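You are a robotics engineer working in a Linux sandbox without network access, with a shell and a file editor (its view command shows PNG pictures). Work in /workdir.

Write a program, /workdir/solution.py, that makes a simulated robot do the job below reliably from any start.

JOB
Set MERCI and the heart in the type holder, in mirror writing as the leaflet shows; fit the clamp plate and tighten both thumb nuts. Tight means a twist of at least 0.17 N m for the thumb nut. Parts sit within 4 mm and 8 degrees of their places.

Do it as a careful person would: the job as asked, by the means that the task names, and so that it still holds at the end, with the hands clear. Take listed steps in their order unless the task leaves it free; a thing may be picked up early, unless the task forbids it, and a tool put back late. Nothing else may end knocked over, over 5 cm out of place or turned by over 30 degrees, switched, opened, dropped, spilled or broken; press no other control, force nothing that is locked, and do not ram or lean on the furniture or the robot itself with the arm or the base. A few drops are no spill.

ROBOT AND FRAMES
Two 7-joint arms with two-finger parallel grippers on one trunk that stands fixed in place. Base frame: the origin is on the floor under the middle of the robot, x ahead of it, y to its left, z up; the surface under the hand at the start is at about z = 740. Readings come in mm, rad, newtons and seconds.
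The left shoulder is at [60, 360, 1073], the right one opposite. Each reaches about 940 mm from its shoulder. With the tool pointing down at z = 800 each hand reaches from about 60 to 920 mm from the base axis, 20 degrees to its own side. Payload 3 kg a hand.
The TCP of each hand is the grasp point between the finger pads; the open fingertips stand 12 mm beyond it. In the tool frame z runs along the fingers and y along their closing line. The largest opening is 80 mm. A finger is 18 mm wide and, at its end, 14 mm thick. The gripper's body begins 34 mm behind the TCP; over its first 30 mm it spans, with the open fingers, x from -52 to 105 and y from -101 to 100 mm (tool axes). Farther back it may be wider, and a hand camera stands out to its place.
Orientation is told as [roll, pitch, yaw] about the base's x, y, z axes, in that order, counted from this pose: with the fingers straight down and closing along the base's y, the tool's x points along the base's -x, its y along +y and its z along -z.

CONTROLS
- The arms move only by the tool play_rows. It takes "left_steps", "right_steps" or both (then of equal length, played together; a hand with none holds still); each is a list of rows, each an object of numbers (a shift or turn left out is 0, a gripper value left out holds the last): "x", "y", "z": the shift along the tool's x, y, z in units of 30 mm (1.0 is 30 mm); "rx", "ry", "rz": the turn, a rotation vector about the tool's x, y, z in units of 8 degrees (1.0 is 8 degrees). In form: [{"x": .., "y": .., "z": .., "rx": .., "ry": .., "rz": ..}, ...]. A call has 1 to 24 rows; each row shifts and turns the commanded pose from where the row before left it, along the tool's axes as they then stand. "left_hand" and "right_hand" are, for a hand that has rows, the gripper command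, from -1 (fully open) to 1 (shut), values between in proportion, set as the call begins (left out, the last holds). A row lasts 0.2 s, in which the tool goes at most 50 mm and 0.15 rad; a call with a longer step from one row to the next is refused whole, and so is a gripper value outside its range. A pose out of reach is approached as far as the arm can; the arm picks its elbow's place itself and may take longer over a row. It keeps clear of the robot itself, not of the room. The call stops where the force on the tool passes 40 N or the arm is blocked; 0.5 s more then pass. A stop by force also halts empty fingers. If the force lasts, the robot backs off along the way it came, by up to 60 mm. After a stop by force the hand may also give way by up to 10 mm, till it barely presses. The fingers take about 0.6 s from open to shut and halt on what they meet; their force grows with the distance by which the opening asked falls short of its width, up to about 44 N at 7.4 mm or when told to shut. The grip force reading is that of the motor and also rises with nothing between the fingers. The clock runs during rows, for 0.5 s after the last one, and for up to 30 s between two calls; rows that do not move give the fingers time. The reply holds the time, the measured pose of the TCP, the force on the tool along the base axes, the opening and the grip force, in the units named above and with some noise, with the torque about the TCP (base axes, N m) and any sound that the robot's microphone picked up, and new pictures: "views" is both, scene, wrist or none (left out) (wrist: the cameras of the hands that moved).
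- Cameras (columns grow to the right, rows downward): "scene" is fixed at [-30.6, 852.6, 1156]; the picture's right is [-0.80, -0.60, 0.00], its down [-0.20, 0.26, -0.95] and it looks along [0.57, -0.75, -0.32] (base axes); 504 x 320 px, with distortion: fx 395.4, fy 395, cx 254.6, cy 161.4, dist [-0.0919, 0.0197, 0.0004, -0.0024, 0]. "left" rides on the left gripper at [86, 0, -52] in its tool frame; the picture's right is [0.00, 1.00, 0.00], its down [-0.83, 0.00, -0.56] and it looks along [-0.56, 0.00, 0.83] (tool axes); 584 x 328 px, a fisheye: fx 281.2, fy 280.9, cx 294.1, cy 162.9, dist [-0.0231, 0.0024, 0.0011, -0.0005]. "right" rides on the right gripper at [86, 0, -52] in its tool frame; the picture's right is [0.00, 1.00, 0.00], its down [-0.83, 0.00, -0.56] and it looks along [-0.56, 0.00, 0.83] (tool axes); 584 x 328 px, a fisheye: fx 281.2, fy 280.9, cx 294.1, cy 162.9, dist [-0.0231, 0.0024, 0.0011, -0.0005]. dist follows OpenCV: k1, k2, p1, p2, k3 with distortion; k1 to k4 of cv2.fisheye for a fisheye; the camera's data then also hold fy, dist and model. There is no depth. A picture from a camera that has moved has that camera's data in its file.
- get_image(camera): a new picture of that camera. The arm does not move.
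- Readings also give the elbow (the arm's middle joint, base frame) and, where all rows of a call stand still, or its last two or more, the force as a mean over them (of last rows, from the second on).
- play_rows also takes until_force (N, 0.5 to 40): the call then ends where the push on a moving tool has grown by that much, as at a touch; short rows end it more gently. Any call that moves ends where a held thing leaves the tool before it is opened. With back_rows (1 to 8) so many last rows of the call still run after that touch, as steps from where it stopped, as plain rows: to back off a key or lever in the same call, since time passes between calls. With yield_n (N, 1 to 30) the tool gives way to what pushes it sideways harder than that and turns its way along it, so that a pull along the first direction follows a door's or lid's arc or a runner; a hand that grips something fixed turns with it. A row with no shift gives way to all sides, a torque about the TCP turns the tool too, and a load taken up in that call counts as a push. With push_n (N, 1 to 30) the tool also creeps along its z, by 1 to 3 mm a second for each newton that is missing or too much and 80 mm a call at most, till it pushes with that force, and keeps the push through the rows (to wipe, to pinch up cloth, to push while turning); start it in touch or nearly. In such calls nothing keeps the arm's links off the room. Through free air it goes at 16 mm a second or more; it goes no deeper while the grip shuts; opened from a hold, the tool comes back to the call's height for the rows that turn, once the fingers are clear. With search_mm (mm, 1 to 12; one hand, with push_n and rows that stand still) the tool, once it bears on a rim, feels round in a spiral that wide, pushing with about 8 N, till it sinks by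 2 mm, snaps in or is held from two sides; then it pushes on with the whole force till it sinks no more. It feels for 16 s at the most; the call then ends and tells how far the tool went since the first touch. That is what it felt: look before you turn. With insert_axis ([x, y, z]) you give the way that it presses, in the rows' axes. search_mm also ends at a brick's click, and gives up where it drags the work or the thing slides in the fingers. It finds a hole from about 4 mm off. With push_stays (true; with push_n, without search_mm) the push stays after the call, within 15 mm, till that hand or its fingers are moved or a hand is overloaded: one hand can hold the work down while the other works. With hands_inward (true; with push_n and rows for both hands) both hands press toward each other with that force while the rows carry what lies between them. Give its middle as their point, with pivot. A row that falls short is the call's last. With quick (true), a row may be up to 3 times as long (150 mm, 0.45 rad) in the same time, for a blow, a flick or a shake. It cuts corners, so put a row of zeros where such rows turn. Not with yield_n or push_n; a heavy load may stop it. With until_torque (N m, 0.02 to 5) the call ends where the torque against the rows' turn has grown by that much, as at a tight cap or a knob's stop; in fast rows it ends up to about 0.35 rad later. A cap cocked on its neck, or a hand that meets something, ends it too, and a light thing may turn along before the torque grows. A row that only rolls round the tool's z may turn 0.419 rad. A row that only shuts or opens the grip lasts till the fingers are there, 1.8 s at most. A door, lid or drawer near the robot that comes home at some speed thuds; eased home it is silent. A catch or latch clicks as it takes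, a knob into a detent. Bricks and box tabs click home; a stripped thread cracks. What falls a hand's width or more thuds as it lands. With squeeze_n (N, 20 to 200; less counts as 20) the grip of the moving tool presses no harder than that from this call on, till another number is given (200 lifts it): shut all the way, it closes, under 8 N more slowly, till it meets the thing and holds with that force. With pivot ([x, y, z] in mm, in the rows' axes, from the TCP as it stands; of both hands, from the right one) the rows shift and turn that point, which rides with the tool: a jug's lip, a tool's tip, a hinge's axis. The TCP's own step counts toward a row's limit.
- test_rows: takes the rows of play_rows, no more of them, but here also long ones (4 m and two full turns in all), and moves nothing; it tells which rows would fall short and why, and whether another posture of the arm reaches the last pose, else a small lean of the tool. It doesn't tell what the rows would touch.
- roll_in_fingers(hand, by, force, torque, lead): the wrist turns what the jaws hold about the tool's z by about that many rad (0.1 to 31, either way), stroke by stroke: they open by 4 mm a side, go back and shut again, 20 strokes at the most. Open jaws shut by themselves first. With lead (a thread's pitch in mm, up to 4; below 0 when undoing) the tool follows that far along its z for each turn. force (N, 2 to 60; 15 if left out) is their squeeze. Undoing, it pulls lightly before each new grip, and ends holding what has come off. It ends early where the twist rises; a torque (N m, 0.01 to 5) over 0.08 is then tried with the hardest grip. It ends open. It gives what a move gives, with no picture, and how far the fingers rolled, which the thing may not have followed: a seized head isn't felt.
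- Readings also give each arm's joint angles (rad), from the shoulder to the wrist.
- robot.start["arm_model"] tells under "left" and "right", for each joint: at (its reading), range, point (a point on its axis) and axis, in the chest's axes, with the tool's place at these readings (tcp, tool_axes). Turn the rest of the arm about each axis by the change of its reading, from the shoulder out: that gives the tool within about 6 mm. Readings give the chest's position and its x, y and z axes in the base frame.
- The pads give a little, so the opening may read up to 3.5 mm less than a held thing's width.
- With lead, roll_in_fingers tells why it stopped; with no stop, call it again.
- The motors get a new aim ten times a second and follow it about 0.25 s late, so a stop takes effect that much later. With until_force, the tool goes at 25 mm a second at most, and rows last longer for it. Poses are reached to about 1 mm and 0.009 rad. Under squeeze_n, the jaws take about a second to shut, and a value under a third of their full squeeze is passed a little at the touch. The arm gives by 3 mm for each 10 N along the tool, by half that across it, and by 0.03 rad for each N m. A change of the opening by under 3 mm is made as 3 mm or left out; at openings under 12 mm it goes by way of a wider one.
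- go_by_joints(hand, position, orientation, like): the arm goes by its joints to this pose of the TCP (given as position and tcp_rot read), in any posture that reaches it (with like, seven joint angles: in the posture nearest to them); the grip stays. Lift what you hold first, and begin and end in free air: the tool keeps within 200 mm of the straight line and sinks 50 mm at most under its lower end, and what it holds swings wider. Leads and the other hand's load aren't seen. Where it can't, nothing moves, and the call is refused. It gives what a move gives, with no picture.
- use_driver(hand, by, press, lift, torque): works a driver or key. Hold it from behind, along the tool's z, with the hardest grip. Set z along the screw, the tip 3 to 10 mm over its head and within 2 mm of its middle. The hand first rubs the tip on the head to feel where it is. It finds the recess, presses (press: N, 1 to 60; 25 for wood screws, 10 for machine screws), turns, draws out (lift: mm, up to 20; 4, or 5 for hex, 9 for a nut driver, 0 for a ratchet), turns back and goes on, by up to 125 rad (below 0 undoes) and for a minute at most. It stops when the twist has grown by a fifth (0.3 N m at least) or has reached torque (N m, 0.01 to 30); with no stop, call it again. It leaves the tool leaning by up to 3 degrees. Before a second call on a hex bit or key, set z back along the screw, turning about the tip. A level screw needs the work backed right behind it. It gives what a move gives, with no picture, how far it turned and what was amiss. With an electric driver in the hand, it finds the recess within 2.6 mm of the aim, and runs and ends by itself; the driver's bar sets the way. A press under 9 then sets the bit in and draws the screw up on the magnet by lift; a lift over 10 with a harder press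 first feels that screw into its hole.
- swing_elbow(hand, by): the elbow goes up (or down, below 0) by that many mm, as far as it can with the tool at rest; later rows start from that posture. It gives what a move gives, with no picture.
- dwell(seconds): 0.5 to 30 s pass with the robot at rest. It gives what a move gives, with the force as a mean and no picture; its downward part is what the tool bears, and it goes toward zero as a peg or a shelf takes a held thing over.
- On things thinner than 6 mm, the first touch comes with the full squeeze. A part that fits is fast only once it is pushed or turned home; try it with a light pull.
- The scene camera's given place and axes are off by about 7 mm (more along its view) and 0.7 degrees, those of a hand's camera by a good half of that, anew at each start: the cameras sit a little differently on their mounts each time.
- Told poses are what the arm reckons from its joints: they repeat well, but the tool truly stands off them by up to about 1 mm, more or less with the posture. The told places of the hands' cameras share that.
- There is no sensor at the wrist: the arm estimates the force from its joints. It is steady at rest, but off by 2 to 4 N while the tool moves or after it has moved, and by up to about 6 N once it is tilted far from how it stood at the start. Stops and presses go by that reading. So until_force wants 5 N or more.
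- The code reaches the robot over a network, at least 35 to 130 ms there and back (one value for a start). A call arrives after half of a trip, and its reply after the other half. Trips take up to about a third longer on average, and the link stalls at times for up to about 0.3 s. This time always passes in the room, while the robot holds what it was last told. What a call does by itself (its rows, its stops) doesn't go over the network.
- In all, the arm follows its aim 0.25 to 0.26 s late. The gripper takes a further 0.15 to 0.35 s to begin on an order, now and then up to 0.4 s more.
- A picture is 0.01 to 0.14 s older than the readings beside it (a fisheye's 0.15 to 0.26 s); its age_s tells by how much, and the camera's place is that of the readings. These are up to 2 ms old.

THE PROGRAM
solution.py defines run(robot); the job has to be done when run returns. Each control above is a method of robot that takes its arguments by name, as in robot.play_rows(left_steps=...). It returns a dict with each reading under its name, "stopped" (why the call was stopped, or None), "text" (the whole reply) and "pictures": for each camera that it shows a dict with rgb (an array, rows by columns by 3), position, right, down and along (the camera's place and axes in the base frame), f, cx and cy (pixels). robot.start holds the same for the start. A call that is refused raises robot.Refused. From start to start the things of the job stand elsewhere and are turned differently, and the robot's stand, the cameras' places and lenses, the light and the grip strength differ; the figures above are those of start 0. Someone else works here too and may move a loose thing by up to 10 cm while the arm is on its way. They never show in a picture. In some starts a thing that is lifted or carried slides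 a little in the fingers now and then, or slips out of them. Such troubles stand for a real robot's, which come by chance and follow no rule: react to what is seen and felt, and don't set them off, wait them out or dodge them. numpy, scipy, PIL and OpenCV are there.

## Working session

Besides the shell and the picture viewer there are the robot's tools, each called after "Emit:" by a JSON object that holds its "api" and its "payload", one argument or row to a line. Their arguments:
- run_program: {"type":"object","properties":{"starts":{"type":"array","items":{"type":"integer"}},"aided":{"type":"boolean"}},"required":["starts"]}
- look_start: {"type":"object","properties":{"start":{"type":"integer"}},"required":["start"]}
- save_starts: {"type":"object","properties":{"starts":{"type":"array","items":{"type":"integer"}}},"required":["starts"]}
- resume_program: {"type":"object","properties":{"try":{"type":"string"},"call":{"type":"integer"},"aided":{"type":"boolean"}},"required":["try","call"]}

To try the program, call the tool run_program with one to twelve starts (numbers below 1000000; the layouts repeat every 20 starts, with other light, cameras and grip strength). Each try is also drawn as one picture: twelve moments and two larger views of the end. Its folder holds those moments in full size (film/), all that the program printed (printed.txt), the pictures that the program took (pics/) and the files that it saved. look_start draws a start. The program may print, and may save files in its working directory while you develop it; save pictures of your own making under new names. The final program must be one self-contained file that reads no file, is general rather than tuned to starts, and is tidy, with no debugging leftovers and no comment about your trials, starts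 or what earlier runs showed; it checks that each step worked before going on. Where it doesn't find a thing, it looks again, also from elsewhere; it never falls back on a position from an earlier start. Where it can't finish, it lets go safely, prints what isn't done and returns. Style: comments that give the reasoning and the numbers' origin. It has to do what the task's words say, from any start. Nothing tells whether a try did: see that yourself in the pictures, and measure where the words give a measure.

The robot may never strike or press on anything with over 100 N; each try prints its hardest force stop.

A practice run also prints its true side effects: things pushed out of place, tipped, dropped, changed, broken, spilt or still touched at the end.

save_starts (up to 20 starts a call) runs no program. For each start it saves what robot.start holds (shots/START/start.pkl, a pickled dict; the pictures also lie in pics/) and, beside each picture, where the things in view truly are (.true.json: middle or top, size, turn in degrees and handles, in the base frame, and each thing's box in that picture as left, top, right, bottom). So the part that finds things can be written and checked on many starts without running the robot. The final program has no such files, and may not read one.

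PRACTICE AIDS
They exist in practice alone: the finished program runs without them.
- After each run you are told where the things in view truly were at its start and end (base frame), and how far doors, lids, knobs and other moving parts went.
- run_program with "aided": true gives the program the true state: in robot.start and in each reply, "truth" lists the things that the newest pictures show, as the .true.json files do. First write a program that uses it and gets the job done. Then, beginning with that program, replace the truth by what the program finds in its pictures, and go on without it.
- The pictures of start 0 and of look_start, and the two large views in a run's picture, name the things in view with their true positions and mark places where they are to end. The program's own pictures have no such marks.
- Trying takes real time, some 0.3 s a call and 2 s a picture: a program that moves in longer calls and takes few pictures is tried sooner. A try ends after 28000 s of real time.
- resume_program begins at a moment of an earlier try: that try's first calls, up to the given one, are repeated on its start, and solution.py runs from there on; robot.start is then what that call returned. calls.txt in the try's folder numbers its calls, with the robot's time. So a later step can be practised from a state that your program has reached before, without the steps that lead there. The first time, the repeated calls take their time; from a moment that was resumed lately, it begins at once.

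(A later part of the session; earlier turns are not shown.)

```bash
cd /workdir; mkdir -p dev; cat > dev/layouts.py <<'E'
import json,pickle
for s in range(20):
    th={}
    for c in ('scene','left','right'):
        for t in json.load(open(f'shots/{s}/pics/000_{c}.true.json'))['things']:
            th[(t['name'],tuple(t['centre']))]=t
    d=pickle.load(open(f'shots/{s}/start.pkl','rb'))
    print('== start',s,'L',d['left_position'],'R',d['right_position'],'scene',d['pictures']['scene']['position'],'chest',d['chest position'])
    for k in sorted(th):
        t=th[k]
        print('   ',t['name'],t['centre'],t['size'],t['yaw'],t['tilt'],t['foot_top_z'],{a:b for a,b in t.items() if a not in('name','centre','size','yaw','tilt','foot_top_z','box')} or '')
E
python3 dev/layouts.py
```

```text
== start 0 L [460.8, 461.0, 1069.8] R [480.0, -70.8, 993.5] scene [ -30.6  852.6 1156. ] chest [-0.1, -0.0, 1072.8]
    clamp plate [399.0, -195.0, 756.0] [168.0, 40.0, 5.0] -93.0 0 [754.0, 759.0] 
    clamp rest [369.0, -194.0, 747.0] [190.0, 120.0, 14.0] -93.0 0 [740.0, 754.0] 
    heart stamp [608.0, 388.0, 754.0] [21.0, 24.0, 29.0] -32.0 0 [740.0, 769.0] 
    leaflet [715.0, 33.0, 873.0] [420.0, 193.0, 265.0] -85.0 0 [740.0, 1005.0] 
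    letter a stamp [424.0, 311.0, 760.0] [18.0, 24.0, 29.0] -90.0 0 [746.0, 775.0] 
    letter c stamp [374.0, 367.0, 748.0] [16.0, 24.0, 29.0] -144.0 90 [740.0, 755.0] 
    letter e stamp [569.0, 151.0, 754.0] [12.0, 24.0, 29.0] 7.0 0 [740.0, 769.0] 
    letter i stamp [516.0, 157.0, 745.0] [11.0, 24.0, 29.0] 161.0 90 [740.0, 751.0] 
    letter l stamp [486.0, 259.0, 760.0] [10.0, 24.0, 29.0] -90.0 0 [746.0, 775.0] 
    letter m stamp [357.0, 241.0, 754.0] [19.0, 24.0, 29.0] -110.0 0 [740.0, 769.0] 
    letter r stamp [326.0, 371.0, 754.0] [14.0, 24.0, 29.0] 9.0 0 [740.0, 769.0] 
    small flower [368.0, 593.0, 758.0] [33.0, 34.0, 7.0] -56.0 0 [754.0, 761.0] 
    small flower [434.0, 627.0, 758.0] [33.0, 34.0, 7.0] -22.0 0 [754.0, 761.0] 
    thumb nut [465.0, -220.0, 746.0] [25.0, 24.0, 11.0] -122.0 0 [740.0, 751.0] 
    thumb nut [560.0, 4.0, 746.0] [25.0, 24.0, 11.0] -81.0 0 [740.0, 751.0] 
    type holder [425.0, 50.0, 757.0] [172.0, 149.0, 35.0] 175.0 0 [740.0, 775.0] 
== start 1 L [523.3, 367.2, 992.5] R [622.4, -173.8, 1022.1] scene [  85.5 -597.3 1421.4] chest [0.0, 0.2, 1072.9]
    clamp plate [595.0, -258.0, 756.0] [168.0, 40.0, 5.0] -77.0 0 [754.0, 759.0] 
    clamp rest [566.0, -265.0, 747.0] [190.0, 120.0, 14.0] -77.0 0 [740.0, 754.0] 
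    heart stamp [465.0, 426.0, 754.0] [21.0, 24.0, 29.0] -38.0 0 [740.0, 769.0] 
    leaflet [785.0, -104.0, 873.0] [420.0, 193.0, 265.0] -82.0 0 [740.0, 1005.0] 
    letter a stamp [474.0, 261.0, 760.0] [18.0, 24.0, 29.0] -90.0 0 [746.0, 775.0] 
    letter c stamp [352.0, 106.0, 754.0] [16.0, 24.0, 29.0] 37.0 0 [740.0, 769.0] 
    letter e stamp [400.0, 152.0, 754.0] [12.0, 24.0, 29.0] -31.0 0 [740.0, 769.0] 
    letter i stamp [383.0, 284.0, 754.0] [11.0, 24.0, 29.0] -177.0 0 [740.0, 769.0] 
    letter l stamp [536.0, 209.0, 760.0] [10.0, 24.0, 29.0] -90.0 0 [746.0, 775.0] 
    letter m stamp [687.0, 282.0, 754.0] [19.0, 24.0, 29.0] 74.0 0 [740.0, 769.0] 
    letter r stamp [714.0, 151.0, 754.0] [14.0, 24.0, 29.0] -150.0 0 [740.0, 769.0] 
    small flower [417.0, 543.0, 758.0] [33.0, 34.0, 7.0] -56.0 0 [754.0, 761.0] 
    thumb nut [408.0, -244.0, 746.0] [25.0, 24.0, 11.0] -163.0 0 [740.0, 751.0] 
    thumb nut [408.0, -134.0, 746.0] [25.0, 24.0, 11.0] -173.0 0 [740.0, 751.0] 
    type board [505.0, 235.0, 743.0] [215.0, 120.0, 6.0] -90.0 0 [740.0, 746.0] 
    type holder [544.0, -11.0, 757.0] [172.0, 149.0, 35.0] 10.0 0 [740.0, 775.0] 
== start 2 L [657.9, 202.5, 1081.7] R [565.7, -211.7, 1086.6] scene [ 240.5   30.  1753.3] chest [-0.1, 0.1, 1073.0]
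    clamp plate [596.0, -409.0, 756.0] [168.0, 40.0, 5.0] -73.0 0 [754.0, 759.0] 
    clamp rest [568.0, -418.0, 747.0] [190.0, 120.0, 14.0] -73.0 0 [740.0, 754.0] 
    heart stamp [467.0, 122.0, 754.0] [21.0, 24.0, 29.0] -144.0 0 [740.0, 769.0] 
    letter a stamp [574.0, 111.0, 760.0] [18.0, 24.0, 29.0] -90.0 0 [746.0, 775.0] 
    letter c stamp [658.0, 11.0, 760.0] [16.0, 24.0, 29.0] -149.0 0 [746.0, 775.0] 
    letter e stamp [719.0, 6.0, 754.0] [12.0, 24.0, 29.0] 48.0 0 [740.0, 769.0] 
    letter i stamp [649.0, 94.0, 760.0] [11.0, 24.0, 29.0] 76.0 0 [746.0, 775.0] 
    letter l stamp [636.0, 59.0, 760.0] [10.0, 24.0, 29.0] -90.0 0 [746.0, 775.0] 
    letter m stamp [594.0, 264.0, 754.0] [19.0, 24.0, 29.0] 9.0 0 [740.0, 769.0] 
    letter r stamp [498.0, 52.0, 754.0] [14.0, 24.0, 29.0] 101.0 0 [740.0, 769.0] 
    small flower [518.0, 393.0, 758.0] [33.0, 34.0, 7.0] -56.0 0 [754.0, 761.0] 
    small flower [584.0, 426.0, 758.0] [33.0, 34.0, 7.0] -22.0 0 [754.0, 761.0] 
    thumb nut [658.0, -272.0, 746.0] [25.0, 24.0, 11.0] -179.0 0 [740.0, 751.0] 
    thumb nut [743.0, -392.0, 746.0] [25.0, 24.0, 11.0] 124.0 0 [740.0, 751.0] 
    type board [605.0, 85.0, 743.0] [215.0, 120.0, 6.0] -90.0 0 [740.0, 746.0] 
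    type holder [589.0, -143.0, 757.0] [172.0, 149.0, 35.0] -173.0 0 [740.0, 775.0] 
== start 3 L [505.9, 264.2, 1073.5] R [605.3, -232.1, 990.7] scene [ 219.2  571.2 1419.3] chest [0.1, -0.0, 1073.0]
    clamp plate [443.0, -375.0, 756.0] [168.0, 40.0, 5.0] -62.0 0 [754.0, 759.0] 
    clamp rest [417.0, -389.0, 747.0] [190.0, 120.0, 14.0] -62.0 0 [740.0, 754.0] 
    heart stamp [259.0, 64.0, 754.0] [21.0, 24.0, 29.0] 110.0 0 [740.0, 769.0] 
    leaflet [688.0, -85.0, 873.0] [420.0, 193.0, 265.0] -94.0 0 [740.0, 1005.0] 
    letter a stamp [360.0, 136.0, 760.0] [18.0, 24.0, 29.0] -90.0 0 [746.0, 775.0] 
    letter c stamp [498.0, 34.0, 754.0] [16.0, 24.0, 29.0] 109.0 0 [740.0, 769.0] 
    letter e stamp [413.0, 264.0, 754.0] [12.0, 24.0, 29.0] 143.0 0 [740.0, 769.0] 
    letter i stamp [492.0, 75.0, 754.0] [11.0, 24.0, 29.0] 69.0 0 [740.0, 769.0] 
    letter l stamp [423.0, 84.0, 760.0] [10.0, 24.0, 29.0] -90.0 0 [746.0, 775.0] 
    letter m stamp [524.0, 154.0, 754.0] [19.0, 24.0, 29.0] 59.0 0 [740.0, 769.0] 
    letter r stamp [420.0, 146.0, 760.0] [14.0, 24.0, 29.0] 124.0 0 [746.0, 775.0] 
    small flower [384.0, 477.0, 758.0] [33.0, 34.0, 7.0] -22.0 0 [754.0, 761.0] 
    thumb nut [289.0, -84.0, 746.0] [25.0, 24.0, 11.0] -166.0 0 [740.0, 751.0] 
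    thumb nut [353.0, -39.0, 746.0] [25.0, 24.0, 11.0] 102.0 0 [740.0, 751.0] 
    type board [391.0, 110.0, 743.0] [215.0, 120.0, 6.0] -90.0 0 [740.0, 746.0] 
    type holder [477.0, -137.0, 757.0] [172.0, 149.0, 35.0] -95.0 0 [740.0, 775.0] 
== start 4 L [534.0, 420.1, 979.9] R [406.1, -58.4, 1083.6] scene [ 164.4 -519.1 1574.3] chest [0.0, -0.1, 1073.1]
    clamp plate [386.0, -218.0, 756.0] [168.0, 40.0, 5.0] -92.0 0 [754.0, 759.0] 
    heart stamp [563.0, 159.0, 754.0] [21.0, 24.0, 29.0] -125.0 0 [740.0, 769.0] 
    letter a stamp [424.0, 311.0, 760.0] [18.0, 24.0, 29.0] -90.0 0 [746.0, 775.0] 
    letter c stamp [325.0, 255.0, 754.0] [16.0, 24.0, 29.0] 89.0 0 [740.0, 769.0] 
    letter e stamp [340.0, 10.0, 754.0] [12.0, 24.0, 29.0] 136.0 0 [740.0, 769.0] 
    letter i stamp [338.0, 53.0, 754.0] [11.0, 24.0, 29.0] -115.0 0 [740.0, 769.0] 
    letter l stamp [486.0, 259.0, 760.0] [10.0, 24.0, 29.0] -90.0 0 [746.0, 775.0] 
    letter m stamp [357.0, 431.0, 754.0] [19.0, 24.0, 29.0] -18.0 0 [740.0, 769.0] 
    letter r stamp [319.0, 191.0, 754.0] [14.0, 24.0, 29.0] 171.0 0 [740.0, 769.0] 
    small flower [368.0, 593.0, 758.0] [33.0, 34.0, 7.0] -56.0 0 [754.0, 761.0] 
    small flower [434.0, 627.0, 758.0] [33.0, 34.0, 7.0] -22.0 0 [754.0, 761.0] 
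    small peg board [400.0, 660.0, 750.0] [188.0, 122.0, 20.0] -90.0 0 [740.0, 760.0] 
    thumb nut [301.0, -133.0, 751.0] [25.0, 24.0, 11.0] -47.0 0 [746.0, 757.0] 
    thumb nut [495.0, -158.0, 746.0] [25.0, 24.0, 11.0] -166.0 0 [740.0, 751.0] 
    type board [455.0, 285.0, 743.0] [215.0, 120.0, 6.0] -90.0 0 [740.0, 746.0] 
    type holder [463.0, 32.0, 757.0] [172.0, 149.0, 35.0] -92.0 0 [740.0, 775.0] 
== start 5 L [523.4, 117.3, 1034.0] R [549.4, -334.8, 1074.4] scene [  30.7 -758.4 1238.1] chest [0.1, -0.1, 1073.0]
    clamp plate [706.0, -389.0, 756.0] [168.0, 40.0, 5.0] -105.0 0 [754.0, 759.0] 
    clamp rest [677.0, -382.0, 747.0] [190.0, 120.0, 14.0] -105.0 0 [740.0, 754.0] 
    heart stamp [603.0, 193.0, 760.0] [21.0, 24.0, 29.0] -64.0 0 [746.0, 775.0] 
    letter a stamp [551.0, 115.0, 760.0] [18.0, 24.0, 29.0] -91.0 0 [746.0, 775.0] 
    letter c stamp [790.0, 149.0, 754.0] [16.0, 24.0, 29.0] 145.0 0 [740.0, 769.0] 
    letter e stamp [654.0, 3.0, 757.0] [12.0, 24.0, 29.0] -107.0 18 [740.0, 775.0] 
    letter i stamp [618.0, 246.0, 754.0] [11.0, 24.0, 29.0] 142.0 0 [740.0, 769.0] 
    letter l stamp [613.0, 62.0, 760.0] [10.0, 24.0, 29.0] -91.0 0 [746.0, 775.0] 
    letter m stamp [480.0, 188.0, 754.0] [19.0, 24.0, 29.0] -56.0 0 [740.0, 769.0] 
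    letter r stamp [511.0, -88.0, 754.0] [14.0, 24.0, 29.0] 77.0 0 [740.0, 769.0] 
    small flower [517.0, 393.0, 758.0] [33.0, 34.0, 7.0] -56.0 0 [754.0, 761.0] 
    small flower [584.0, 427.0, 758.0] [33.0, 34.0, 7.0] -22.0 0 [754.0, 761.0] 
    thumb nut [544.0, -260.0, 746.0] [25.0, 24.0, 11.0] 38.0 0 [740.0, 751.0] 
    thumb nut [621.0, -449.0, 751.0] [25.0, 24.0, 11.0] -80.0 0 [746.0, 757.0] 
    type board [582.0, 88.0, 743.0] [215.0, 120.0, 6.0] -91.0 0 [740.0, 746.0] 
    type holder [637.0, -139.0, 757.0] [172.0, 149.0, 35.0] -3.0 0 [740.0, 775.0] 
== start 6 L [579.3, 372.2, 1001.2] R [650.2, -225.9, 1035.6] scene [  69.8 -715.  1486.6] chest [0.1, -0.1, 1072.9]
    clamp plate [513.0, -375.0, 756.0] [168.0, 40.0, 5.0] -67.0 0 [754.0, 759.0] 
    heart stamp [409.0, 118.0, 760.0] [21.0, 24.0, 29.0] -112.0 0 [746.0, 775.0] 
    leaflet [740.0, -149.0, 873.0] [420.0, 193.0, 265.0] -84.0 0 [740.0, 1005.0] 
    letter c stamp [335.0, 89.0, 754.0] [16.0, 24.0, 29.0] 18.0 0 [740.0, 769.0] 
    letter e stamp [583.0, -11.0, 754.0] [12.0, 24.0, 29.0] 120.0 0 [740.0, 769.0] 
    letter i stamp [299.0, 159.0, 754.0] [11.0, 24.0, 29.0] 60.0 0 [740.0, 769.0] 
    letter m stamp [554.0, 299.0, 754.0] [19.0, 24.0, 29.0] 119.0 0 [740.0, 769.0] 
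    letter r stamp [491.0, 227.0, 760.0] [14.0, 24.0, 29.0] 101.0 0 [746.0, 775.0] 
    small flower [367.0, 509.0, 758.0] [33.0, 34.0, 7.0] -73.0 0 [754.0, 761.0] 
    small flower [368.0, 443.0, 758.0] [33.0, 34.0, 7.0] -56.0 0 [754.0, 761.0] 
    small flower [434.0, 477.0, 758.0] [33.0, 34.0, 7.0] -22.0 0 [754.0, 761.0] 
    small flower [434.0, 542.0, 758.0] [33.0, 34.0, 7.0] -39.0 0 [754.0, 761.0] 
    small peg board [400.0, 510.0, 750.0] [188.0, 122.0, 20.0] -90.0 0 [740.0, 760.0] 
    thumb nut [355.0, -280.0, 746.0] [25.0, 24.0, 11.0] 128.0 0 [740.0, 751.0] 
    thumb nut [562.0, -240.0, 746.0] [25.0, 24.0, 11.0] 1.0 0 [740.0, 751.0] 
    type holder [412.0, -98.0, 757.0] [172.0, 149.0, 35.0] -108.0 0 [740.0, 775.0] 
== start 7 L [499.1, 195.8, 1016.8] R [458.4, -269.0, 1003.5] scene [ -31.1  -20.4 1713.5] chest [-0.0, 0.0, 1073.1]
    clamp plate [372.0, -304.0, 756.0] [168.0, 40.0, 5.0] -69.0 0 [754.0, 759.0] 
    clamp rest [344.0, -315.0, 747.0] [190.0, 120.0, 14.0] -69.0 0 [740.0, 754.0] 
    heart stamp [517.0, 184.0, 754.0] [21.0, 24.0, 29.0] 6.0 0 [740.0, 769.0] 
    leaflet [686.0, -111.0, 873.0] [420.0, 193.0, 265.0] -94.0 0 [740.0, 1005.0] 
    letter a stamp [314.0, 252.0, 760.0] [18.0, 24.0, 29.0] -101.0 0 [746.0, 775.0] 
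    letter c stamp [465.0, 55.0, 754.0] [16.0, 24.0, 29.0] 103.0 0 [740.0, 769.0] 
    letter e stamp [276.0, 131.0, 760.0] [12.0, 24.0, 29.0] -140.0 0 [746.0, 775.0] 
    letter i stamp [440.0, 305.0, 745.0] [11.0, 24.0, 29.0] 141.0 90 [740.0, 751.0] 
    letter l stamp [365.0, 189.0, 760.0] [10.0, 24.0, 29.0] -101.0 0 [746.0, 775.0] 
    letter m stamp [492.0, 123.0, 754.0] [19.0, 24.0, 29.0] -63.0 0 [740.0, 769.0] 
    letter r stamp [481.0, -115.0, 754.0] [14.0, 24.0, 29.0] 81.0 0 [740.0, 769.0] 
    spacer bead [432.0, -579.0, 750.0] [18.0, 17.0, 9.0] -90.0 0 [746.0, 755.0] 
    thumb nut [286.0, -347.0, 750.0] [25.0, 24.0, 11.0] 100.0 23 [739.0, 760.0] 
    thumb nut [525.0, -258.0, 746.0] [25.0, 24.0, 11.0] -52.0 0 [740.0, 751.0] 
    type board [340.0, 221.0, 743.0] [215.0, 120.0, 6.0] -101.0 0 [740.0, 746.0] 
    type holder [316.0, -73.0, 757.0] [172.0, 149.0, 35.0] -86.0 0 [740.0, 775.0] 
== start 8 L [555.4, 164.8, 1040.2] R [472.8, -269.8, 1078.9] scene [ 269.2    6.7 1740.8] chest [0.1, -0.0, 1073.2]
    clamp plate [650.0, -346.0, 756.0] [168.0, 40.0, 5.0] -87.0 0 [754.0, 759.0] 
    clamp rest [620.0, -348.0, 747.0] [190.0, 120.0, 14.0] -87.0 0 [740.0, 754.0] 
    heart stamp [407.0, 131.0, 754.0] [21.0, 24.0, 29.0] -68.0 0 [740.0, 769.0] 
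    letter a stamp [524.0, 161.0, 760.0] [18.0, 24.0, 29.0] -90.0 0 [746.0, 775.0] 
    letter c stamp [659.0, 61.0, 754.0] [16.0, 24.0, 29.0] -33.0 0 [740.0, 769.0] 
    letter e stamp [430.0, 181.0, 754.0] [12.0, 24.0, 29.0] -5.0 0 [740.0, 769.0] 
    letter i stamp [461.0, 128.0, 754.0] [11.0, 24.0, 29.0] 86.0 0 [740.0, 769.0] 
    letter l stamp [586.0, 109.0, 760.0] [10.0, 24.0, 29.0] -90.0 0 [746.0, 775.0] 
    letter m stamp [664.0, 123.0, 754.0] [19.0, 24.0, 29.0] -103.0 0 [740.0, 769.0] 
    letter r stamp [632.0, -44.0, 754.0] [14.0, 24.0, 29.0] -152.0 0 [740.0, 769.0] 
    small flower [467.0, 443.0, 758.0] [33.0, 34.0, 7.0] -56.0 0 [754.0, 761.0] 
    small flower [534.0, 477.0, 758.0] [33.0, 34.0, 7.0] -22.0 0 [754.0, 761.0] 
    thumb nut [505.0, -297.0, 746.0] [25.0, 24.0, 11.0] 174.0 0 [740.0, 751.0] 
    thumb nut [572.0, -419.0, 751.0] [25.0, 24.0, 11.0] 106.0 0 [746.0, 757.0] 
    type board [555.0, 135.0, 743.0] [215.0, 120.0, 6.0] -90.0 0 [740.0, 746.0] 
    type holder [486.0, -122.0, 757.0] [172.0, 149.0, 35.0] 78.0 0 [740.0, 775.0] 
== start 9 L [391.0, 341.5, 1034.5] R [520.4, -24.5, 1059.5] scene [  76.7  402.5 2070. ] chest [0.1, 0.0, 1073.0]
    clamp plate [525.0, -137.0, 756.0] [168.0, 40.0, 5.0] -93.0 0 [754.0, 759.0] 
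    clamp rest [495.0, -136.0, 747.0] [190.0, 120.0, 14.0] -93.0 0 [740.0, 754.0] 
    heart stamp [614.0, 191.0, 754.0] [21.0, 24.0, 29.0] -3.0 0 [740.0, 769.0] 
    leaflet [774.0, 147.0, 873.0] [420.0, 193.0, 265.0] -94.0 0 [740.0, 1005.0] 
    letter a stamp [467.0, 366.0, 760.0] [18.0, 24.0, 29.0] -88.0 0 [746.0, 775.0] 
    letter c stamp [532.0, 284.0, 760.0] [16.0, 24.0, 29.0] -146.0 0 [746.0, 775.0] 
    letter e stamp [455.0, 415.0, 760.0] [12.0, 24.0, 29.0] -77.0 0 [746.0, 775.0] 
    letter i stamp [375.0, 267.0, 754.0] [11.0, 24.0, 29.0] 3.0 0 [740.0, 769.0] 
    letter l stamp [530.0, 316.0, 760.0] [10.0, 24.0, 29.0] -88.0 0 [746.0, 775.0] 
    letter m stamp [597.0, 413.0, 754.0] [19.0, 24.0, 29.0] -75.0 0 [740.0, 769.0] 
    letter r stamp [380.0, 396.0, 754.0] [14.0, 24.0, 29.0] -149.0 0 [740.0, 769.0] 
    small flower [418.0, 643.0, 758.0] [33.0, 34.0, 7.0] -56.0 0 [754.0, 761.0] 
    thumb nut [405.0, -282.0, 746.0] [25.0, 24.0, 11.0] -103.0 0 [740.0, 751.0] 
    thumb nut [623.0, -168.0, 746.0] [25.0, 24.0, 11.0] -172.0 0 [740.0, 751.0] 
    type board [498.0, 341.0, 743.0] [215.0, 120.0, 6.0] -88.0 0 [740.0, 746.0] 
    type holder [485.0, 63.0, 757.0] [172.0, 149.0, 35.0] -176.0 0 [740.0, 775.0] 
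== start 10 L [470.3, 437.5, 1085.6] R [485.1, 4.5, 1088.5] scene [ 120.9  753.6 1486.9] chest [0.0, -0.1, 1073.0]
    clamp plate [413.0, -131.0, 756.0] [168.0, 40.0, 5.0] -94.0 0 [754.0, 759.0] 
    clamp rest [383.0, -129.0, 747.0] [190.0, 120.0, 14.0] -94.0 0 [740.0, 754.0] 
    heart stamp [565.0, 393.0, 754.0] [21.0, 24.0, 29.0] 73.0 0 [740.0, 769.0] 
    leaflet [716.0, 91.0, 873.0] [420.0, 193.0, 265.0] -110.0 0 [740.0, 1005.0] 
    letter a stamp [374.0, 361.0, 760.0] [18.0, 24.0, 29.0] -90.0 0 [746.0, 775.0] 
    letter c stamp [517.0, 220.0, 754.0] [16.0, 24.0, 29.0] -30.0 0 [740.0, 769.0] 
    letter e stamp [494.0, 306.0, 754.0] [12.0, 24.0, 29.0] 79.0 0 [740.0, 769.0] 
    letter i stamp [395.0, 211.0, 754.0] [11.0, 24.0, 29.0] -43.0 0 [740.0, 769.0] 
    letter l stamp [436.0, 309.0, 760.0] [10.0, 24.0, 29.0] -90.0 0 [746.0, 775.0] 
    letter m stamp [283.0, 258.0, 754.0] [19.0, 24.0, 29.0] 48.0 0 [740.0, 769.0] 
    letter r stamp [301.0, 355.0, 754.0] [14.0, 24.0, 29.0] 80.0 0 [740.0, 769.0] 
    small flower [384.0, 677.0, 758.0] [33.0, 34.0, 7.0] -22.0 0 [754.0, 761.0] 
    thumb nut [252.0, -229.0, 746.0] [25.0, 24.0, 11.0] -43.0 0 [740.0, 751.0] 
    thumb nut [511.0, -81.0, 746.0] [25.0, 24.0, 11.0] -180.0 0 [740.0, 751.0] 
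    type board [405.0, 335.0, 743.0] [215.0, 120.0, 6.0] -90.0 0 [740.0, 746.0] 
    type holder [424.0, 84.0, 757.0] [172.0, 149.0, 35.0] -162.0 0 [740.0, 775.0] 
== start 11 L [396.0, 362.3, 988.2] R [654.1, -48.6, 1057.4] scene [ 322.5 -574.8 1533.7] chest [0.0, -0.0, 1072.9]
    clamp plate [593.0, -164.0, 756.0] [168.0, 40.0, 5.0] -86.0 0 [754.0, 759.0] 
    clamp rest [563.0, -166.0, 747.0] [190.0, 120.0, 14.0] -86.0 0 [740.0, 754.0] 
    heart stamp [387.0, 122.0, 754.0] [21.0, 24.0, 29.0] -39.0 0 [740.0, 769.0] 
    leaflet [804.0, 88.0, 873.0] [420.0, 193.0, 265.0] -85.0 0 [740.0, 1005.0] 
    letter a stamp [455.0, 331.0, 760.0] [18.0, 24.0, 29.0] -87.0 0 [746.0, 775.0] 
    letter c stamp [584.0, 336.0, 754.0] [16.0, 24.0, 29.0] 89.0 0 [740.0, 769.0] 
    letter e stamp [467.0, 282.0, 760.0] [12.0, 24.0, 29.0] 172.0 0 [746.0, 775.0] 
    letter i stamp [360.0, -11.0, 754.0] [11.0, 24.0, 29.0] -54.0 0 [740.0, 769.0] 
    letter l stamp [520.0, 282.0, 760.0] [10.0, 24.0, 29.0] -87.0 0 [746.0, 775.0] 
    letter m stamp [641.0, 408.0, 754.0] [19.0, 24.0, 29.0] 166.0 0 [740.0, 769.0] 
    letter r stamp [386.0, 320.0, 754.0] [14.0, 24.0, 29.0] 37.0 0 [740.0, 769.0] 
    small flower [417.0, 643.0, 758.0] [33.0, 34.0, 7.0] -56.0 0 [754.0, 761.0] 
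    thumb nut [412.0, -42.0, 746.0] [25.0, 24.0, 11.0] 142.0 0 [740.0, 751.0] 
    thumb nut [552.0, -266.0, 750.0] [25.0, 24.0, 11.0] 90.0 29 [739.0, 761.0] 
    type board [487.0, 307.0, 743.0] [215.0, 120.0, 6.0] -87.0 0 [740.0, 746.0] 
    type holder [559.0, 84.0, 757.0] [172.0, 149.0, 35.0] 12.0 0 [740.0, 775.0] 
== start 12 L [475.1, 263.8, 991.5] R [587.5, -191.6, 1006.5] scene [-160.9 -335.6 1555. ] chest [0.0, 0.2, 1073.0]
    clamp plate [433.0, -133.0, 756.0] [168.0, 40.0, 5.0] -85.0 0 [754.0, 759.0] 
    clamp rest [404.0, -136.0, 747.0] [190.0, 120.0, 14.0] -85.0 0 [740.0, 754.0] 
    heart stamp [390.0, 432.0, 754.0] [21.0, 24.0, 29.0] -30.0 0 [740.0, 769.0] 
    leaflet [685.0, -67.0, 873.0] [420.0, 193.0, 265.0] -96.0 0 [740.0, 1005.0] 
    letter a stamp [374.0, 311.0, 760.0] [18.0, 24.0, 29.0] -90.0 0 [746.0, 775.0] 
    letter c stamp [555.0, 238.0, 754.0] [16.0, 24.0, 29.0] -112.0 0 [740.0, 769.0] 
    letter e stamp [384.0, 479.0, 754.0] [12.0, 24.0, 29.0] -156.0 0 [740.0, 769.0] 
    letter i stamp [298.0, 268.0, 754.0] [11.0, 24.0, 29.0] -37.0 0 [740.0, 769.0] 
    letter l stamp [436.0, 259.0, 760.0] [10.0, 24.0, 29.0] -90.0 0 [746.0, 775.0] 
    letter m stamp [247.0, -72.0, 754.0] [19.0, 24.0, 29.0] 126.0 0 [740.0, 769.0] 
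    letter r stamp [453.0, 41.0, 754.0] [14.0, 24.0, 29.0] -9.0 0 [740.0, 769.0] 
    thumb nut [271.0, -213.0, 746.0] [25.0, 24.0, 11.0] -9.0 0 [740.0, 751.0] 
    thumb nut [521.0, -243.0, 746.0] [25.0, 24.0, 11.0] 161.0 0 [740.0, 751.0] 
    twine reel [820.0, -370.0, 770.0] [72.0, 72.0, 60.0] 20.0 0 [740.0, 800.0] 
    type board [405.0, 285.0, 743.0] [215.0, 120.0, 6.0] -90.0 0 [740.0, 746.0] 
    type holder [332.0, 72.0, 757.0] [172.0, 149.0, 35.0] 93.0 0 [740.0, 775.0] 
== start 13 L [562.4, 325.8, 1052.3] R [592.9, -153.7, 1043.8] scene [  73.9  -89.7 1760. ] chest [0.0, 0.2, 1072.9]
    clamp plate [505.0, -292.0, 756.0] [168.0, 40.0, 5.0] -100.0 0 [754.0, 759.0] 
    clamp rest [476.0, -286.0, 747.0] [190.0, 120.0, 14.0] -100.0 0 [740.0, 754.0] 
    heart stamp [544.0, 400.0, 754.0] [21.0, 24.0, 29.0] -147.0 0 [740.0, 769.0] 
    leaflet [707.0, -45.0, 873.0] [420.0, 193.0, 265.0] -88.0 0 [740.0, 1005.0] 
    letter a stamp [424.0, 261.0, 760.0] [18.0, 24.0, 29.0] -90.0 0 [746.0, 775.0] 
    letter c stamp [686.0, 230.0, 754.0] [16.0, 24.0, 29.0] -26.0 0 [740.0, 769.0] 
    letter e stamp [538.0, 141.0, 754.0] [12.0, 24.0, 29.0] 8.0 0 [740.0, 769.0] 
    letter i stamp [326.0, -54.0, 754.0] [11.0, 24.0, 29.0] -32.0 0 [740.0, 769.0] 
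    letter l stamp [486.0, 209.0, 760.0] [10.0, 24.0, 29.0] -90.0 0 [746.0, 775.0] 
    letter m stamp [530.0, 201.0, 754.0] [19.0, 24.0, 29.0] -162.0 0 [740.0, 769.0] 
    letter r stamp [567.0, 251.0, 754.0] [14.0, 24.0, 29.0] 119.0 0 [740.0, 769.0] 
    small flower [434.0, 577.0, 758.0] [33.0, 34.0, 7.0] -22.0 0 [754.0, 761.0] 
    thumb nut [362.0, -233.0, 746.0] [25.0, 24.0, 11.0] -78.0 0 [740.0, 751.0] 
    thumb nut [546.0, -152.0, 746.0] [25.0, 24.0, 11.0] -164.0 0 [740.0, 751.0] 
    type board [455.0, 235.0, 743.0] [215.0, 120.0, 6.0] -90.0 0 [740.0, 746.0] 
    type holder [466.0, 2.0, 757.0] [172.0, 149.0, 35.0] -86.0 0 [740.0, 775.0] 
== start 14 L [540.8, 262.0, 1035.4] R [493.7, -205.1, 1021.7] scene [ -86.4  925.2 1535.4] chest [-0.0, 0.0, 1073.1]
    clamp plate [561.0, -331.0, 756.0] [168.0, 40.0, 5.0] -96.0 0 [754.0, 759.0] 
    clamp rest [531.0, -328.0, 747.0] [190.0, 120.0, 14.0] -96.0 0 [740.0, 754.0] 
    heart stamp [575.0, 368.0, 754.0] [21.0, 24.0, 29.0] 145.0 0 [740.0, 769.0] 
    letter a stamp [543.0, 172.0, 760.0] [18.0, 24.0, 29.0] -89.0 0 [746.0, 775.0] 
    letter c stamp [747.0, 323.0, 754.0] [16.0, 24.0, 29.0] 51.0 0 [740.0, 769.0] 
    letter e stamp [429.0, 253.0, 754.0] [12.0, 24.0, 29.0] 88.0 0 [740.0, 769.0] 
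    letter i stamp [547.0, 105.0, 760.0] [11.0, 24.0, 29.0] 47.0 0 [746.0, 775.0] 
    letter l stamp [606.0, 121.0, 760.0] [10.0, 24.0, 29.0] -89.0 0 [746.0, 775.0] 
    letter m stamp [468.0, 70.0, 754.0] [19.0, 24.0, 29.0] -83.0 0 [740.0, 769.0] 
    letter r stamp [687.0, 107.0, 754.0] [14.0, 24.0, 29.0] 38.0 0 [740.0, 769.0] 
    small flower [468.0, 493.0, 758.0] [33.0, 34.0, 7.0] -56.0 0 [754.0, 761.0] 
    small flower [534.0, 526.0, 758.0] [33.0, 34.0, 7.0] -22.0 0 [754.0, 761.0] 
    thumb nut [460.0, -339.0, 749.0] [25.0, 24.0, 11.0] -156.0 18 [738.0, 759.0] 
    thumb nut [473.0, -99.0, 746.0] [25.0, 24.0, 11.0] -80.0 0 [740.0, 751.0] 
    type board [575.0, 147.0, 743.0] [215.0, 120.0, 6.0] -89.0 0 [740.0, 746.0] 
    type holder [599.0, -95.0, 757.0] [172.0, 149.0, 35.0] -93.0 0 [740.0, 775.0] 
== start 15 L [516.9, 300.6, 1009.4] R [511.2, -67.1, 998.7] scene [  12.3  616.3 1430.3] chest [0.1, -0.1, 1073.1]
    clamp plate [468.0, -276.0, 756.0] [168.0, 40.0, 5.0] -82.0 0 [754.0, 759.0] 
    clamp rest [438.0, -280.0, 747.0] [190.0, 120.0, 14.0] -82.0 0 [740.0, 754.0] 
    heart stamp [333.0, 36.0, 754.0] [21.0, 24.0, 29.0] 22.0 0 [740.0, 769.0] 
    leaflet [688.0, -77.0, 873.0] [420.0, 193.0, 265.0] -87.0 0 [740.0, 1005.0] 
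    letter a stamp [374.0, 261.0, 760.0] [18.0, 24.0, 29.0] -90.0 0 [746.0, 775.0] 
    letter c stamp [373.0, 98.0, 754.0] [16.0, 24.0, 29.0] -77.0 0 [740.0, 769.0] 
    letter e stamp [502.0, 241.0, 754.0] [12.0, 24.0, 29.0] -31.0 0 [740.0, 769.0] 
    letter i stamp [265.0, 292.0, 754.0] [11.0, 24.0, 29.0] -47.0 0 [740.0, 769.0] 
    letter l stamp [436.0, 209.0, 760.0] [10.0, 24.0, 29.0] -90.0 0 [746.0, 775.0] 
    letter m stamp [562.0, 178.0, 754.0] [19.0, 24.0, 29.0] 40.0 0 [740.0, 769.0] 
    letter r stamp [303.0, 249.0, 754.0] [14.0, 24.0, 29.0] -121.0 0 [740.0, 769.0] 
    thumb nut [294.0, -206.0, 746.0] [25.0, 24.0, 11.0] -53.0 0 [740.0, 751.0] 
    thumb nut [489.0, -146.0, 746.0] [25.0, 24.0, 11.0] 96.0 0 [740.0, 751.0] 
    twine reel [810.0, 350.0, 770.0] [72.0, 72.0, 60.0] -20.0 0 [740.0, 800.0] 
    type board [405.0, 235.0, 743.0] [215.0, 120.0, 6.0] -90.0 0 [740.0, 746.0] 
    type holder [480.0, -15.0, 757.0] [172.0, 149.0, 35.0] -90.0 0 [740.0, 775.0] 
== start 16 L [484.9, 382.6, 1025.0] R [576.9, -134.3, 1018.4] scene [ 111.    27.  1697.1] chest [-0.1, 0.1, 1073.2]
    clamp plate [542.0, -246.0, 756.0] [168.0, 40.0, 5.0] -112.0 0 [754.0, 759.0] 
    clamp rest [514.0, -234.0, 747.0] [190.0, 120.0, 14.0] -112.0 0 [740.0, 754.0] 
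    heart stamp [497.0, 140.0, 754.0] [21.0, 24.0, 29.0] 64.0 0 [740.0, 769.0] 
    letter a stamp [567.0, 245.0, 760.0] [18.0, 24.0, 29.0] -83.0 0 [746.0, 775.0] 
    letter c stamp [455.0, 346.0, 754.0] [16.0, 24.0, 29.0] -38.0 0 [740.0, 769.0] 
    letter e stamp [445.0, 111.0, 754.0] [12.0, 24.0, 29.0] -66.0 0 [740.0, 769.0] 
    letter i stamp [519.0, 382.0, 754.0] [11.0, 24.0, 29.0] -160.0 0 [740.0, 769.0] 
    letter m stamp [397.0, 156.0, 754.0] [19.0, 24.0, 29.0] 12.0 0 [740.0, 769.0] 
    letter r stamp [511.0, 289.0, 747.0] [14.0, 24.0, 29.0] -157.0 90 [740.0, 754.0] 
    small flower [467.0, 609.0, 758.0] [33.0, 34.0, 7.0] -73.0 0 [754.0, 761.0] 
    small flower [468.0, 543.0, 758.0] [33.0, 34.0, 7.0] -56.0 0 [754.0, 761.0] 
    small flower [534.0, 576.0, 758.0] [33.0, 34.0, 7.0] -22.0 0 [754.0, 761.0] 
    thumb nut [647.0, -107.0, 746.0] [25.0, 24.0, 11.0] 93.0 0 [740.0, 751.0] 
    thumb nut [703.0, -145.0, 746.0] [25.0, 24.0, 11.0] -36.0 0 [740.0, 751.0] 
    type board [601.0, 223.0, 743.0] [215.0, 120.0, 6.0] -83.0 0 [740.0, 746.0] 
    type holder [516.0, -15.0, 757.0] [172.0, 149.0, 35.0] -13.0 0 [740.0, 775.0] 
== start 17 L [502.4, 470.0, 1023.3] R [512.3, -27.2, 1075.5] scene [ -76.  -115.3 1607.6] chest [-0.1, -0.0, 1072.9]
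    clamp plate [425.0, -172.0, 756.0] [168.0, 40.0, 5.0] -55.0 0 [754.0, 759.0] 
    heart stamp [261.0, 300.0, 754.0] [21.0, 24.0, 29.0] -67.0 0 [740.0, 769.0] 
    leaflet [715.0, 96.0, 873.0] [420.0, 193.0, 265.0] -106.0 0 [740.0, 1005.0] 
    letter a stamp [374.0, 361.0, 760.0] [18.0, 24.0, 29.0] -90.0 0 [746.0, 775.0] 
    letter c stamp [252.0, 132.0, 754.0] [16.0, 24.0, 29.0] -41.0 0 [740.0, 769.0] 
    letter e stamp [542.0, 416.0, 754.0] [12.0, 24.0, 29.0] 76.0 0 [740.0, 769.0] 
    letter i stamp [540.0, 347.0, 754.0] [11.0, 24.0, 29.0] -168.0 0 [740.0, 769.0] 
    letter l stamp [436.0, 309.0, 760.0] [10.0, 24.0, 29.0] -90.0 0 [746.0, 775.0] 
    letter m stamp [302.0, 36.0, 754.0] [19.0, 24.0, 29.0] -86.0 0 [740.0, 769.0] 
    letter r stamp [437.0, 199.0, 754.0] [14.0, 24.0, 29.0] -9.0 0 [740.0, 769.0] 
    small flower [317.0, 643.0, 758.0] [33.0, 34.0, 7.0] -56.0 0 [754.0, 761.0] 
    small flower [384.0, 677.0, 758.0] [33.0, 34.0, 7.0] -22.0 0 [754.0, 761.0] 
    thumb nut [244.0, 58.0, 746.0] [25.0, 24.0, 11.0] 10.0 0 [740.0, 751.0] 
    thumb nut [319.0, -166.0, 751.0] [25.0, 24.0, 11.0] -92.0 0 [746.0, 757.0] 
    type board [405.0, 335.0, 743.0] [215.0, 120.0, 6.0] -90.0 0 [740.0, 746.0] 
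    type holder [448.0, 75.0, 757.0] [172.0, 149.0, 35.0] -83.0 0 [740.0, 775.0] 
== start 18 L [492.6, 227.9, 1009.7] R [507.8, -192.8, 1051.0] scene [1.3760e+02 2.0000e-01 1.7192e+03] chest [-0.0, 0.1, 1073.1]
    clamp plate [451.0, -201.0, 756.0] [168.0, 40.0, 5.0] -70.0 0 [754.0, 759.0] 
    clamp rest [423.0, -211.0, 747.0] [190.0, 120.0, 14.0] -70.0 0 [740.0, 754.0] 
    heart stamp [486.0, 449.0, 758.0] [21.0, 24.0, 29.0] -169.0 21 [740.0, 775.0] 
    leaflet [800.0, 41.0, 873.0] [420.0, 193.0, 265.0] -92.0 0 [740.0, 1005.0] 
    letter a stamp [494.0, 356.0, 760.0] [18.0, 24.0, 29.0] -90.0 0 [746.0, 775.0] 
    letter c stamp [370.0, 347.0, 754.0] [16.0, 24.0, 29.0] -138.0 0 [740.0, 769.0] 
    letter e stamp [389.0, 179.0, 754.0] [12.0, 24.0, 29.0] 125.0 0 [740.0, 769.0] 
    letter i stamp [402.0, 42.0, 754.0] [11.0, 24.0, 29.0] -16.0 0 [740.0, 769.0] 
    letter l stamp [556.0, 303.0, 760.0] [10.0, 24.0, 29.0] -90.0 0 [746.0, 775.0] 
    letter m stamp [591.0, 147.0, 754.0] [19.0, 24.0, 29.0] 94.0 0 [740.0, 769.0] 
    letter r stamp [535.0, 185.0, 754.0] [14.0, 24.0, 29.0] -151.0 0 [740.0, 769.0] 
    small bead [478.0, -479.0, 754.0] [20.0, 19.0, 17.0] -90.0 0 [746.0, 763.0] 
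    thumb nut [406.0, -15.0, 746.0] [25.0, 24.0, 11.0] 70.0 0 [740.0, 751.0] 
    thumb nut [572.0, -158.0, 746.0] [25.0, 24.0, 11.0] 5.0 0 [740.0, 751.0] 
    type board [525.0, 329.0, 743.0] [215.0, 120.0, 6.0] -90.0 0 [740.0, 746.0] 
    type holder [544.0, 6.0, 757.0] [172.0, 149.0, 35.0] -86.0 0 [740.0, 775.0] 
== start 19 L [386.8, 353.4, 1015.4] R [478.7, -78.3, 1049.8] scene [ 160.2 -614.1 1390.3] chest [-0.0, -0.1, 1073.0]
    clamp plate [575.0, -212.0, 756.0] [168.0, 40.0, 5.0] -90.0 0 [754.0, 759.0] 
    clamp rest [545.0, -212.0, 747.0] [190.0, 120.0, 14.0] -90.0 0 [740.0, 754.0] 
    heart stamp [400.0, 311.0, 754.0] [21.0, 24.0, 29.0] 46.0 0 [740.0, 769.0] 
    letter a stamp [464.0, 310.0, 760.0] [18.0, 24.0, 29.0] -91.0 0 [746.0, 775.0] 
    letter c stamp [383.0, 231.0, 754.0] [16.0, 24.0, 29.0] 2.0 0 [740.0, 769.0] 
    letter e stamp [712.0, 242.0, 754.0] [12.0, 24.0, 29.0] -43.0 0 [740.0, 769.0] 
    letter i stamp [378.0, 176.0, 754.0] [11.0, 24.0, 29.0] -158.0 0 [740.0, 769.0] 
    letter l stamp [525.0, 256.0, 760.0] [10.0, 24.0, 29.0] -91.0 0 [746.0, 775.0] 
    letter m stamp [504.0, 355.0, 760.0] [19.0, 24.0, 29.0] 160.0 0 [746.0, 775.0] 
    letter r stamp [360.0, 67.0, 754.0] [14.0, 24.0, 29.0] -106.0 0 [740.0, 769.0] 
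    small flower [418.0, 593.0, 758.0] [33.0, 34.0, 7.0] -56.0 0 [754.0, 761.0] 
    small flower [484.0, 626.0, 758.0] [33.0, 34.0, 7.0] -22.0 0 [754.0, 761.0] 
    thumb nut [354.0, -98.0, 746.0] [25.0, 24.0, 11.0] -36.0 0 [740.0, 751.0] 
    thumb nut [632.0, 21.0, 746.0] [25.0, 24.0, 11.0] -150.0 0 [740.0, 751.0] 
    type board [494.0, 283.0, 743.0] [215.0, 120.0, 6.0] -91.0 0 [740.0, 746.0] 
    type holder [483.0, 58.0, 757.0] [172.0, 149.0, 35.0] 89.0 0 [740.0, 775.0] 
```

```bash
cd /workdir; cat > dev/mont.py <<'E'
import sys,cv2,numpy as np
# usage: mont.py out scale cols files...
out=sys.argv[1]; sc=float(sys.argv[2]); cols=int(sys.argv[3]); fs=sys.argv[4:]
ims=[]
for f in fs:
    im=cv2.imread(f); im=cv2.resize(im,None,fx=sc,fy=sc,interpolation=cv2.INTER_CUBIC)
    cv2.putText(im,'/'.join(f.split('/')[-3:])[-40:],(3,12),0,0.4,(0,0,255),1)
    ims.append(im)
h=max(i.shape[0] for i in ims); w=max(i.shape[1] for i in ims)
rows=(len(ims)+cols-1)//cols
M=np.zeros((rows*h,cols*w,3),np.uint8)
for k,i in enumerate(ims): M[k//cols*h:k//cols*h+i.shape[0],k%cols*w:k%cols*w+i.shape[1]]=i
cv2.imwrite(out,M)
E
python3 dev/mont.py pics/m1.png 1.5 2 shots/0/pics/000_{scene,left,right}.png shots/1/pics/000_{scene,left,right}.png; python3 dev/mont.py pics/m2.png 1 4 shots/{2,3,4,5,6,7,8,9,10,11,12,13}/pics/000_scene.png
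```

```text
(no output)
```

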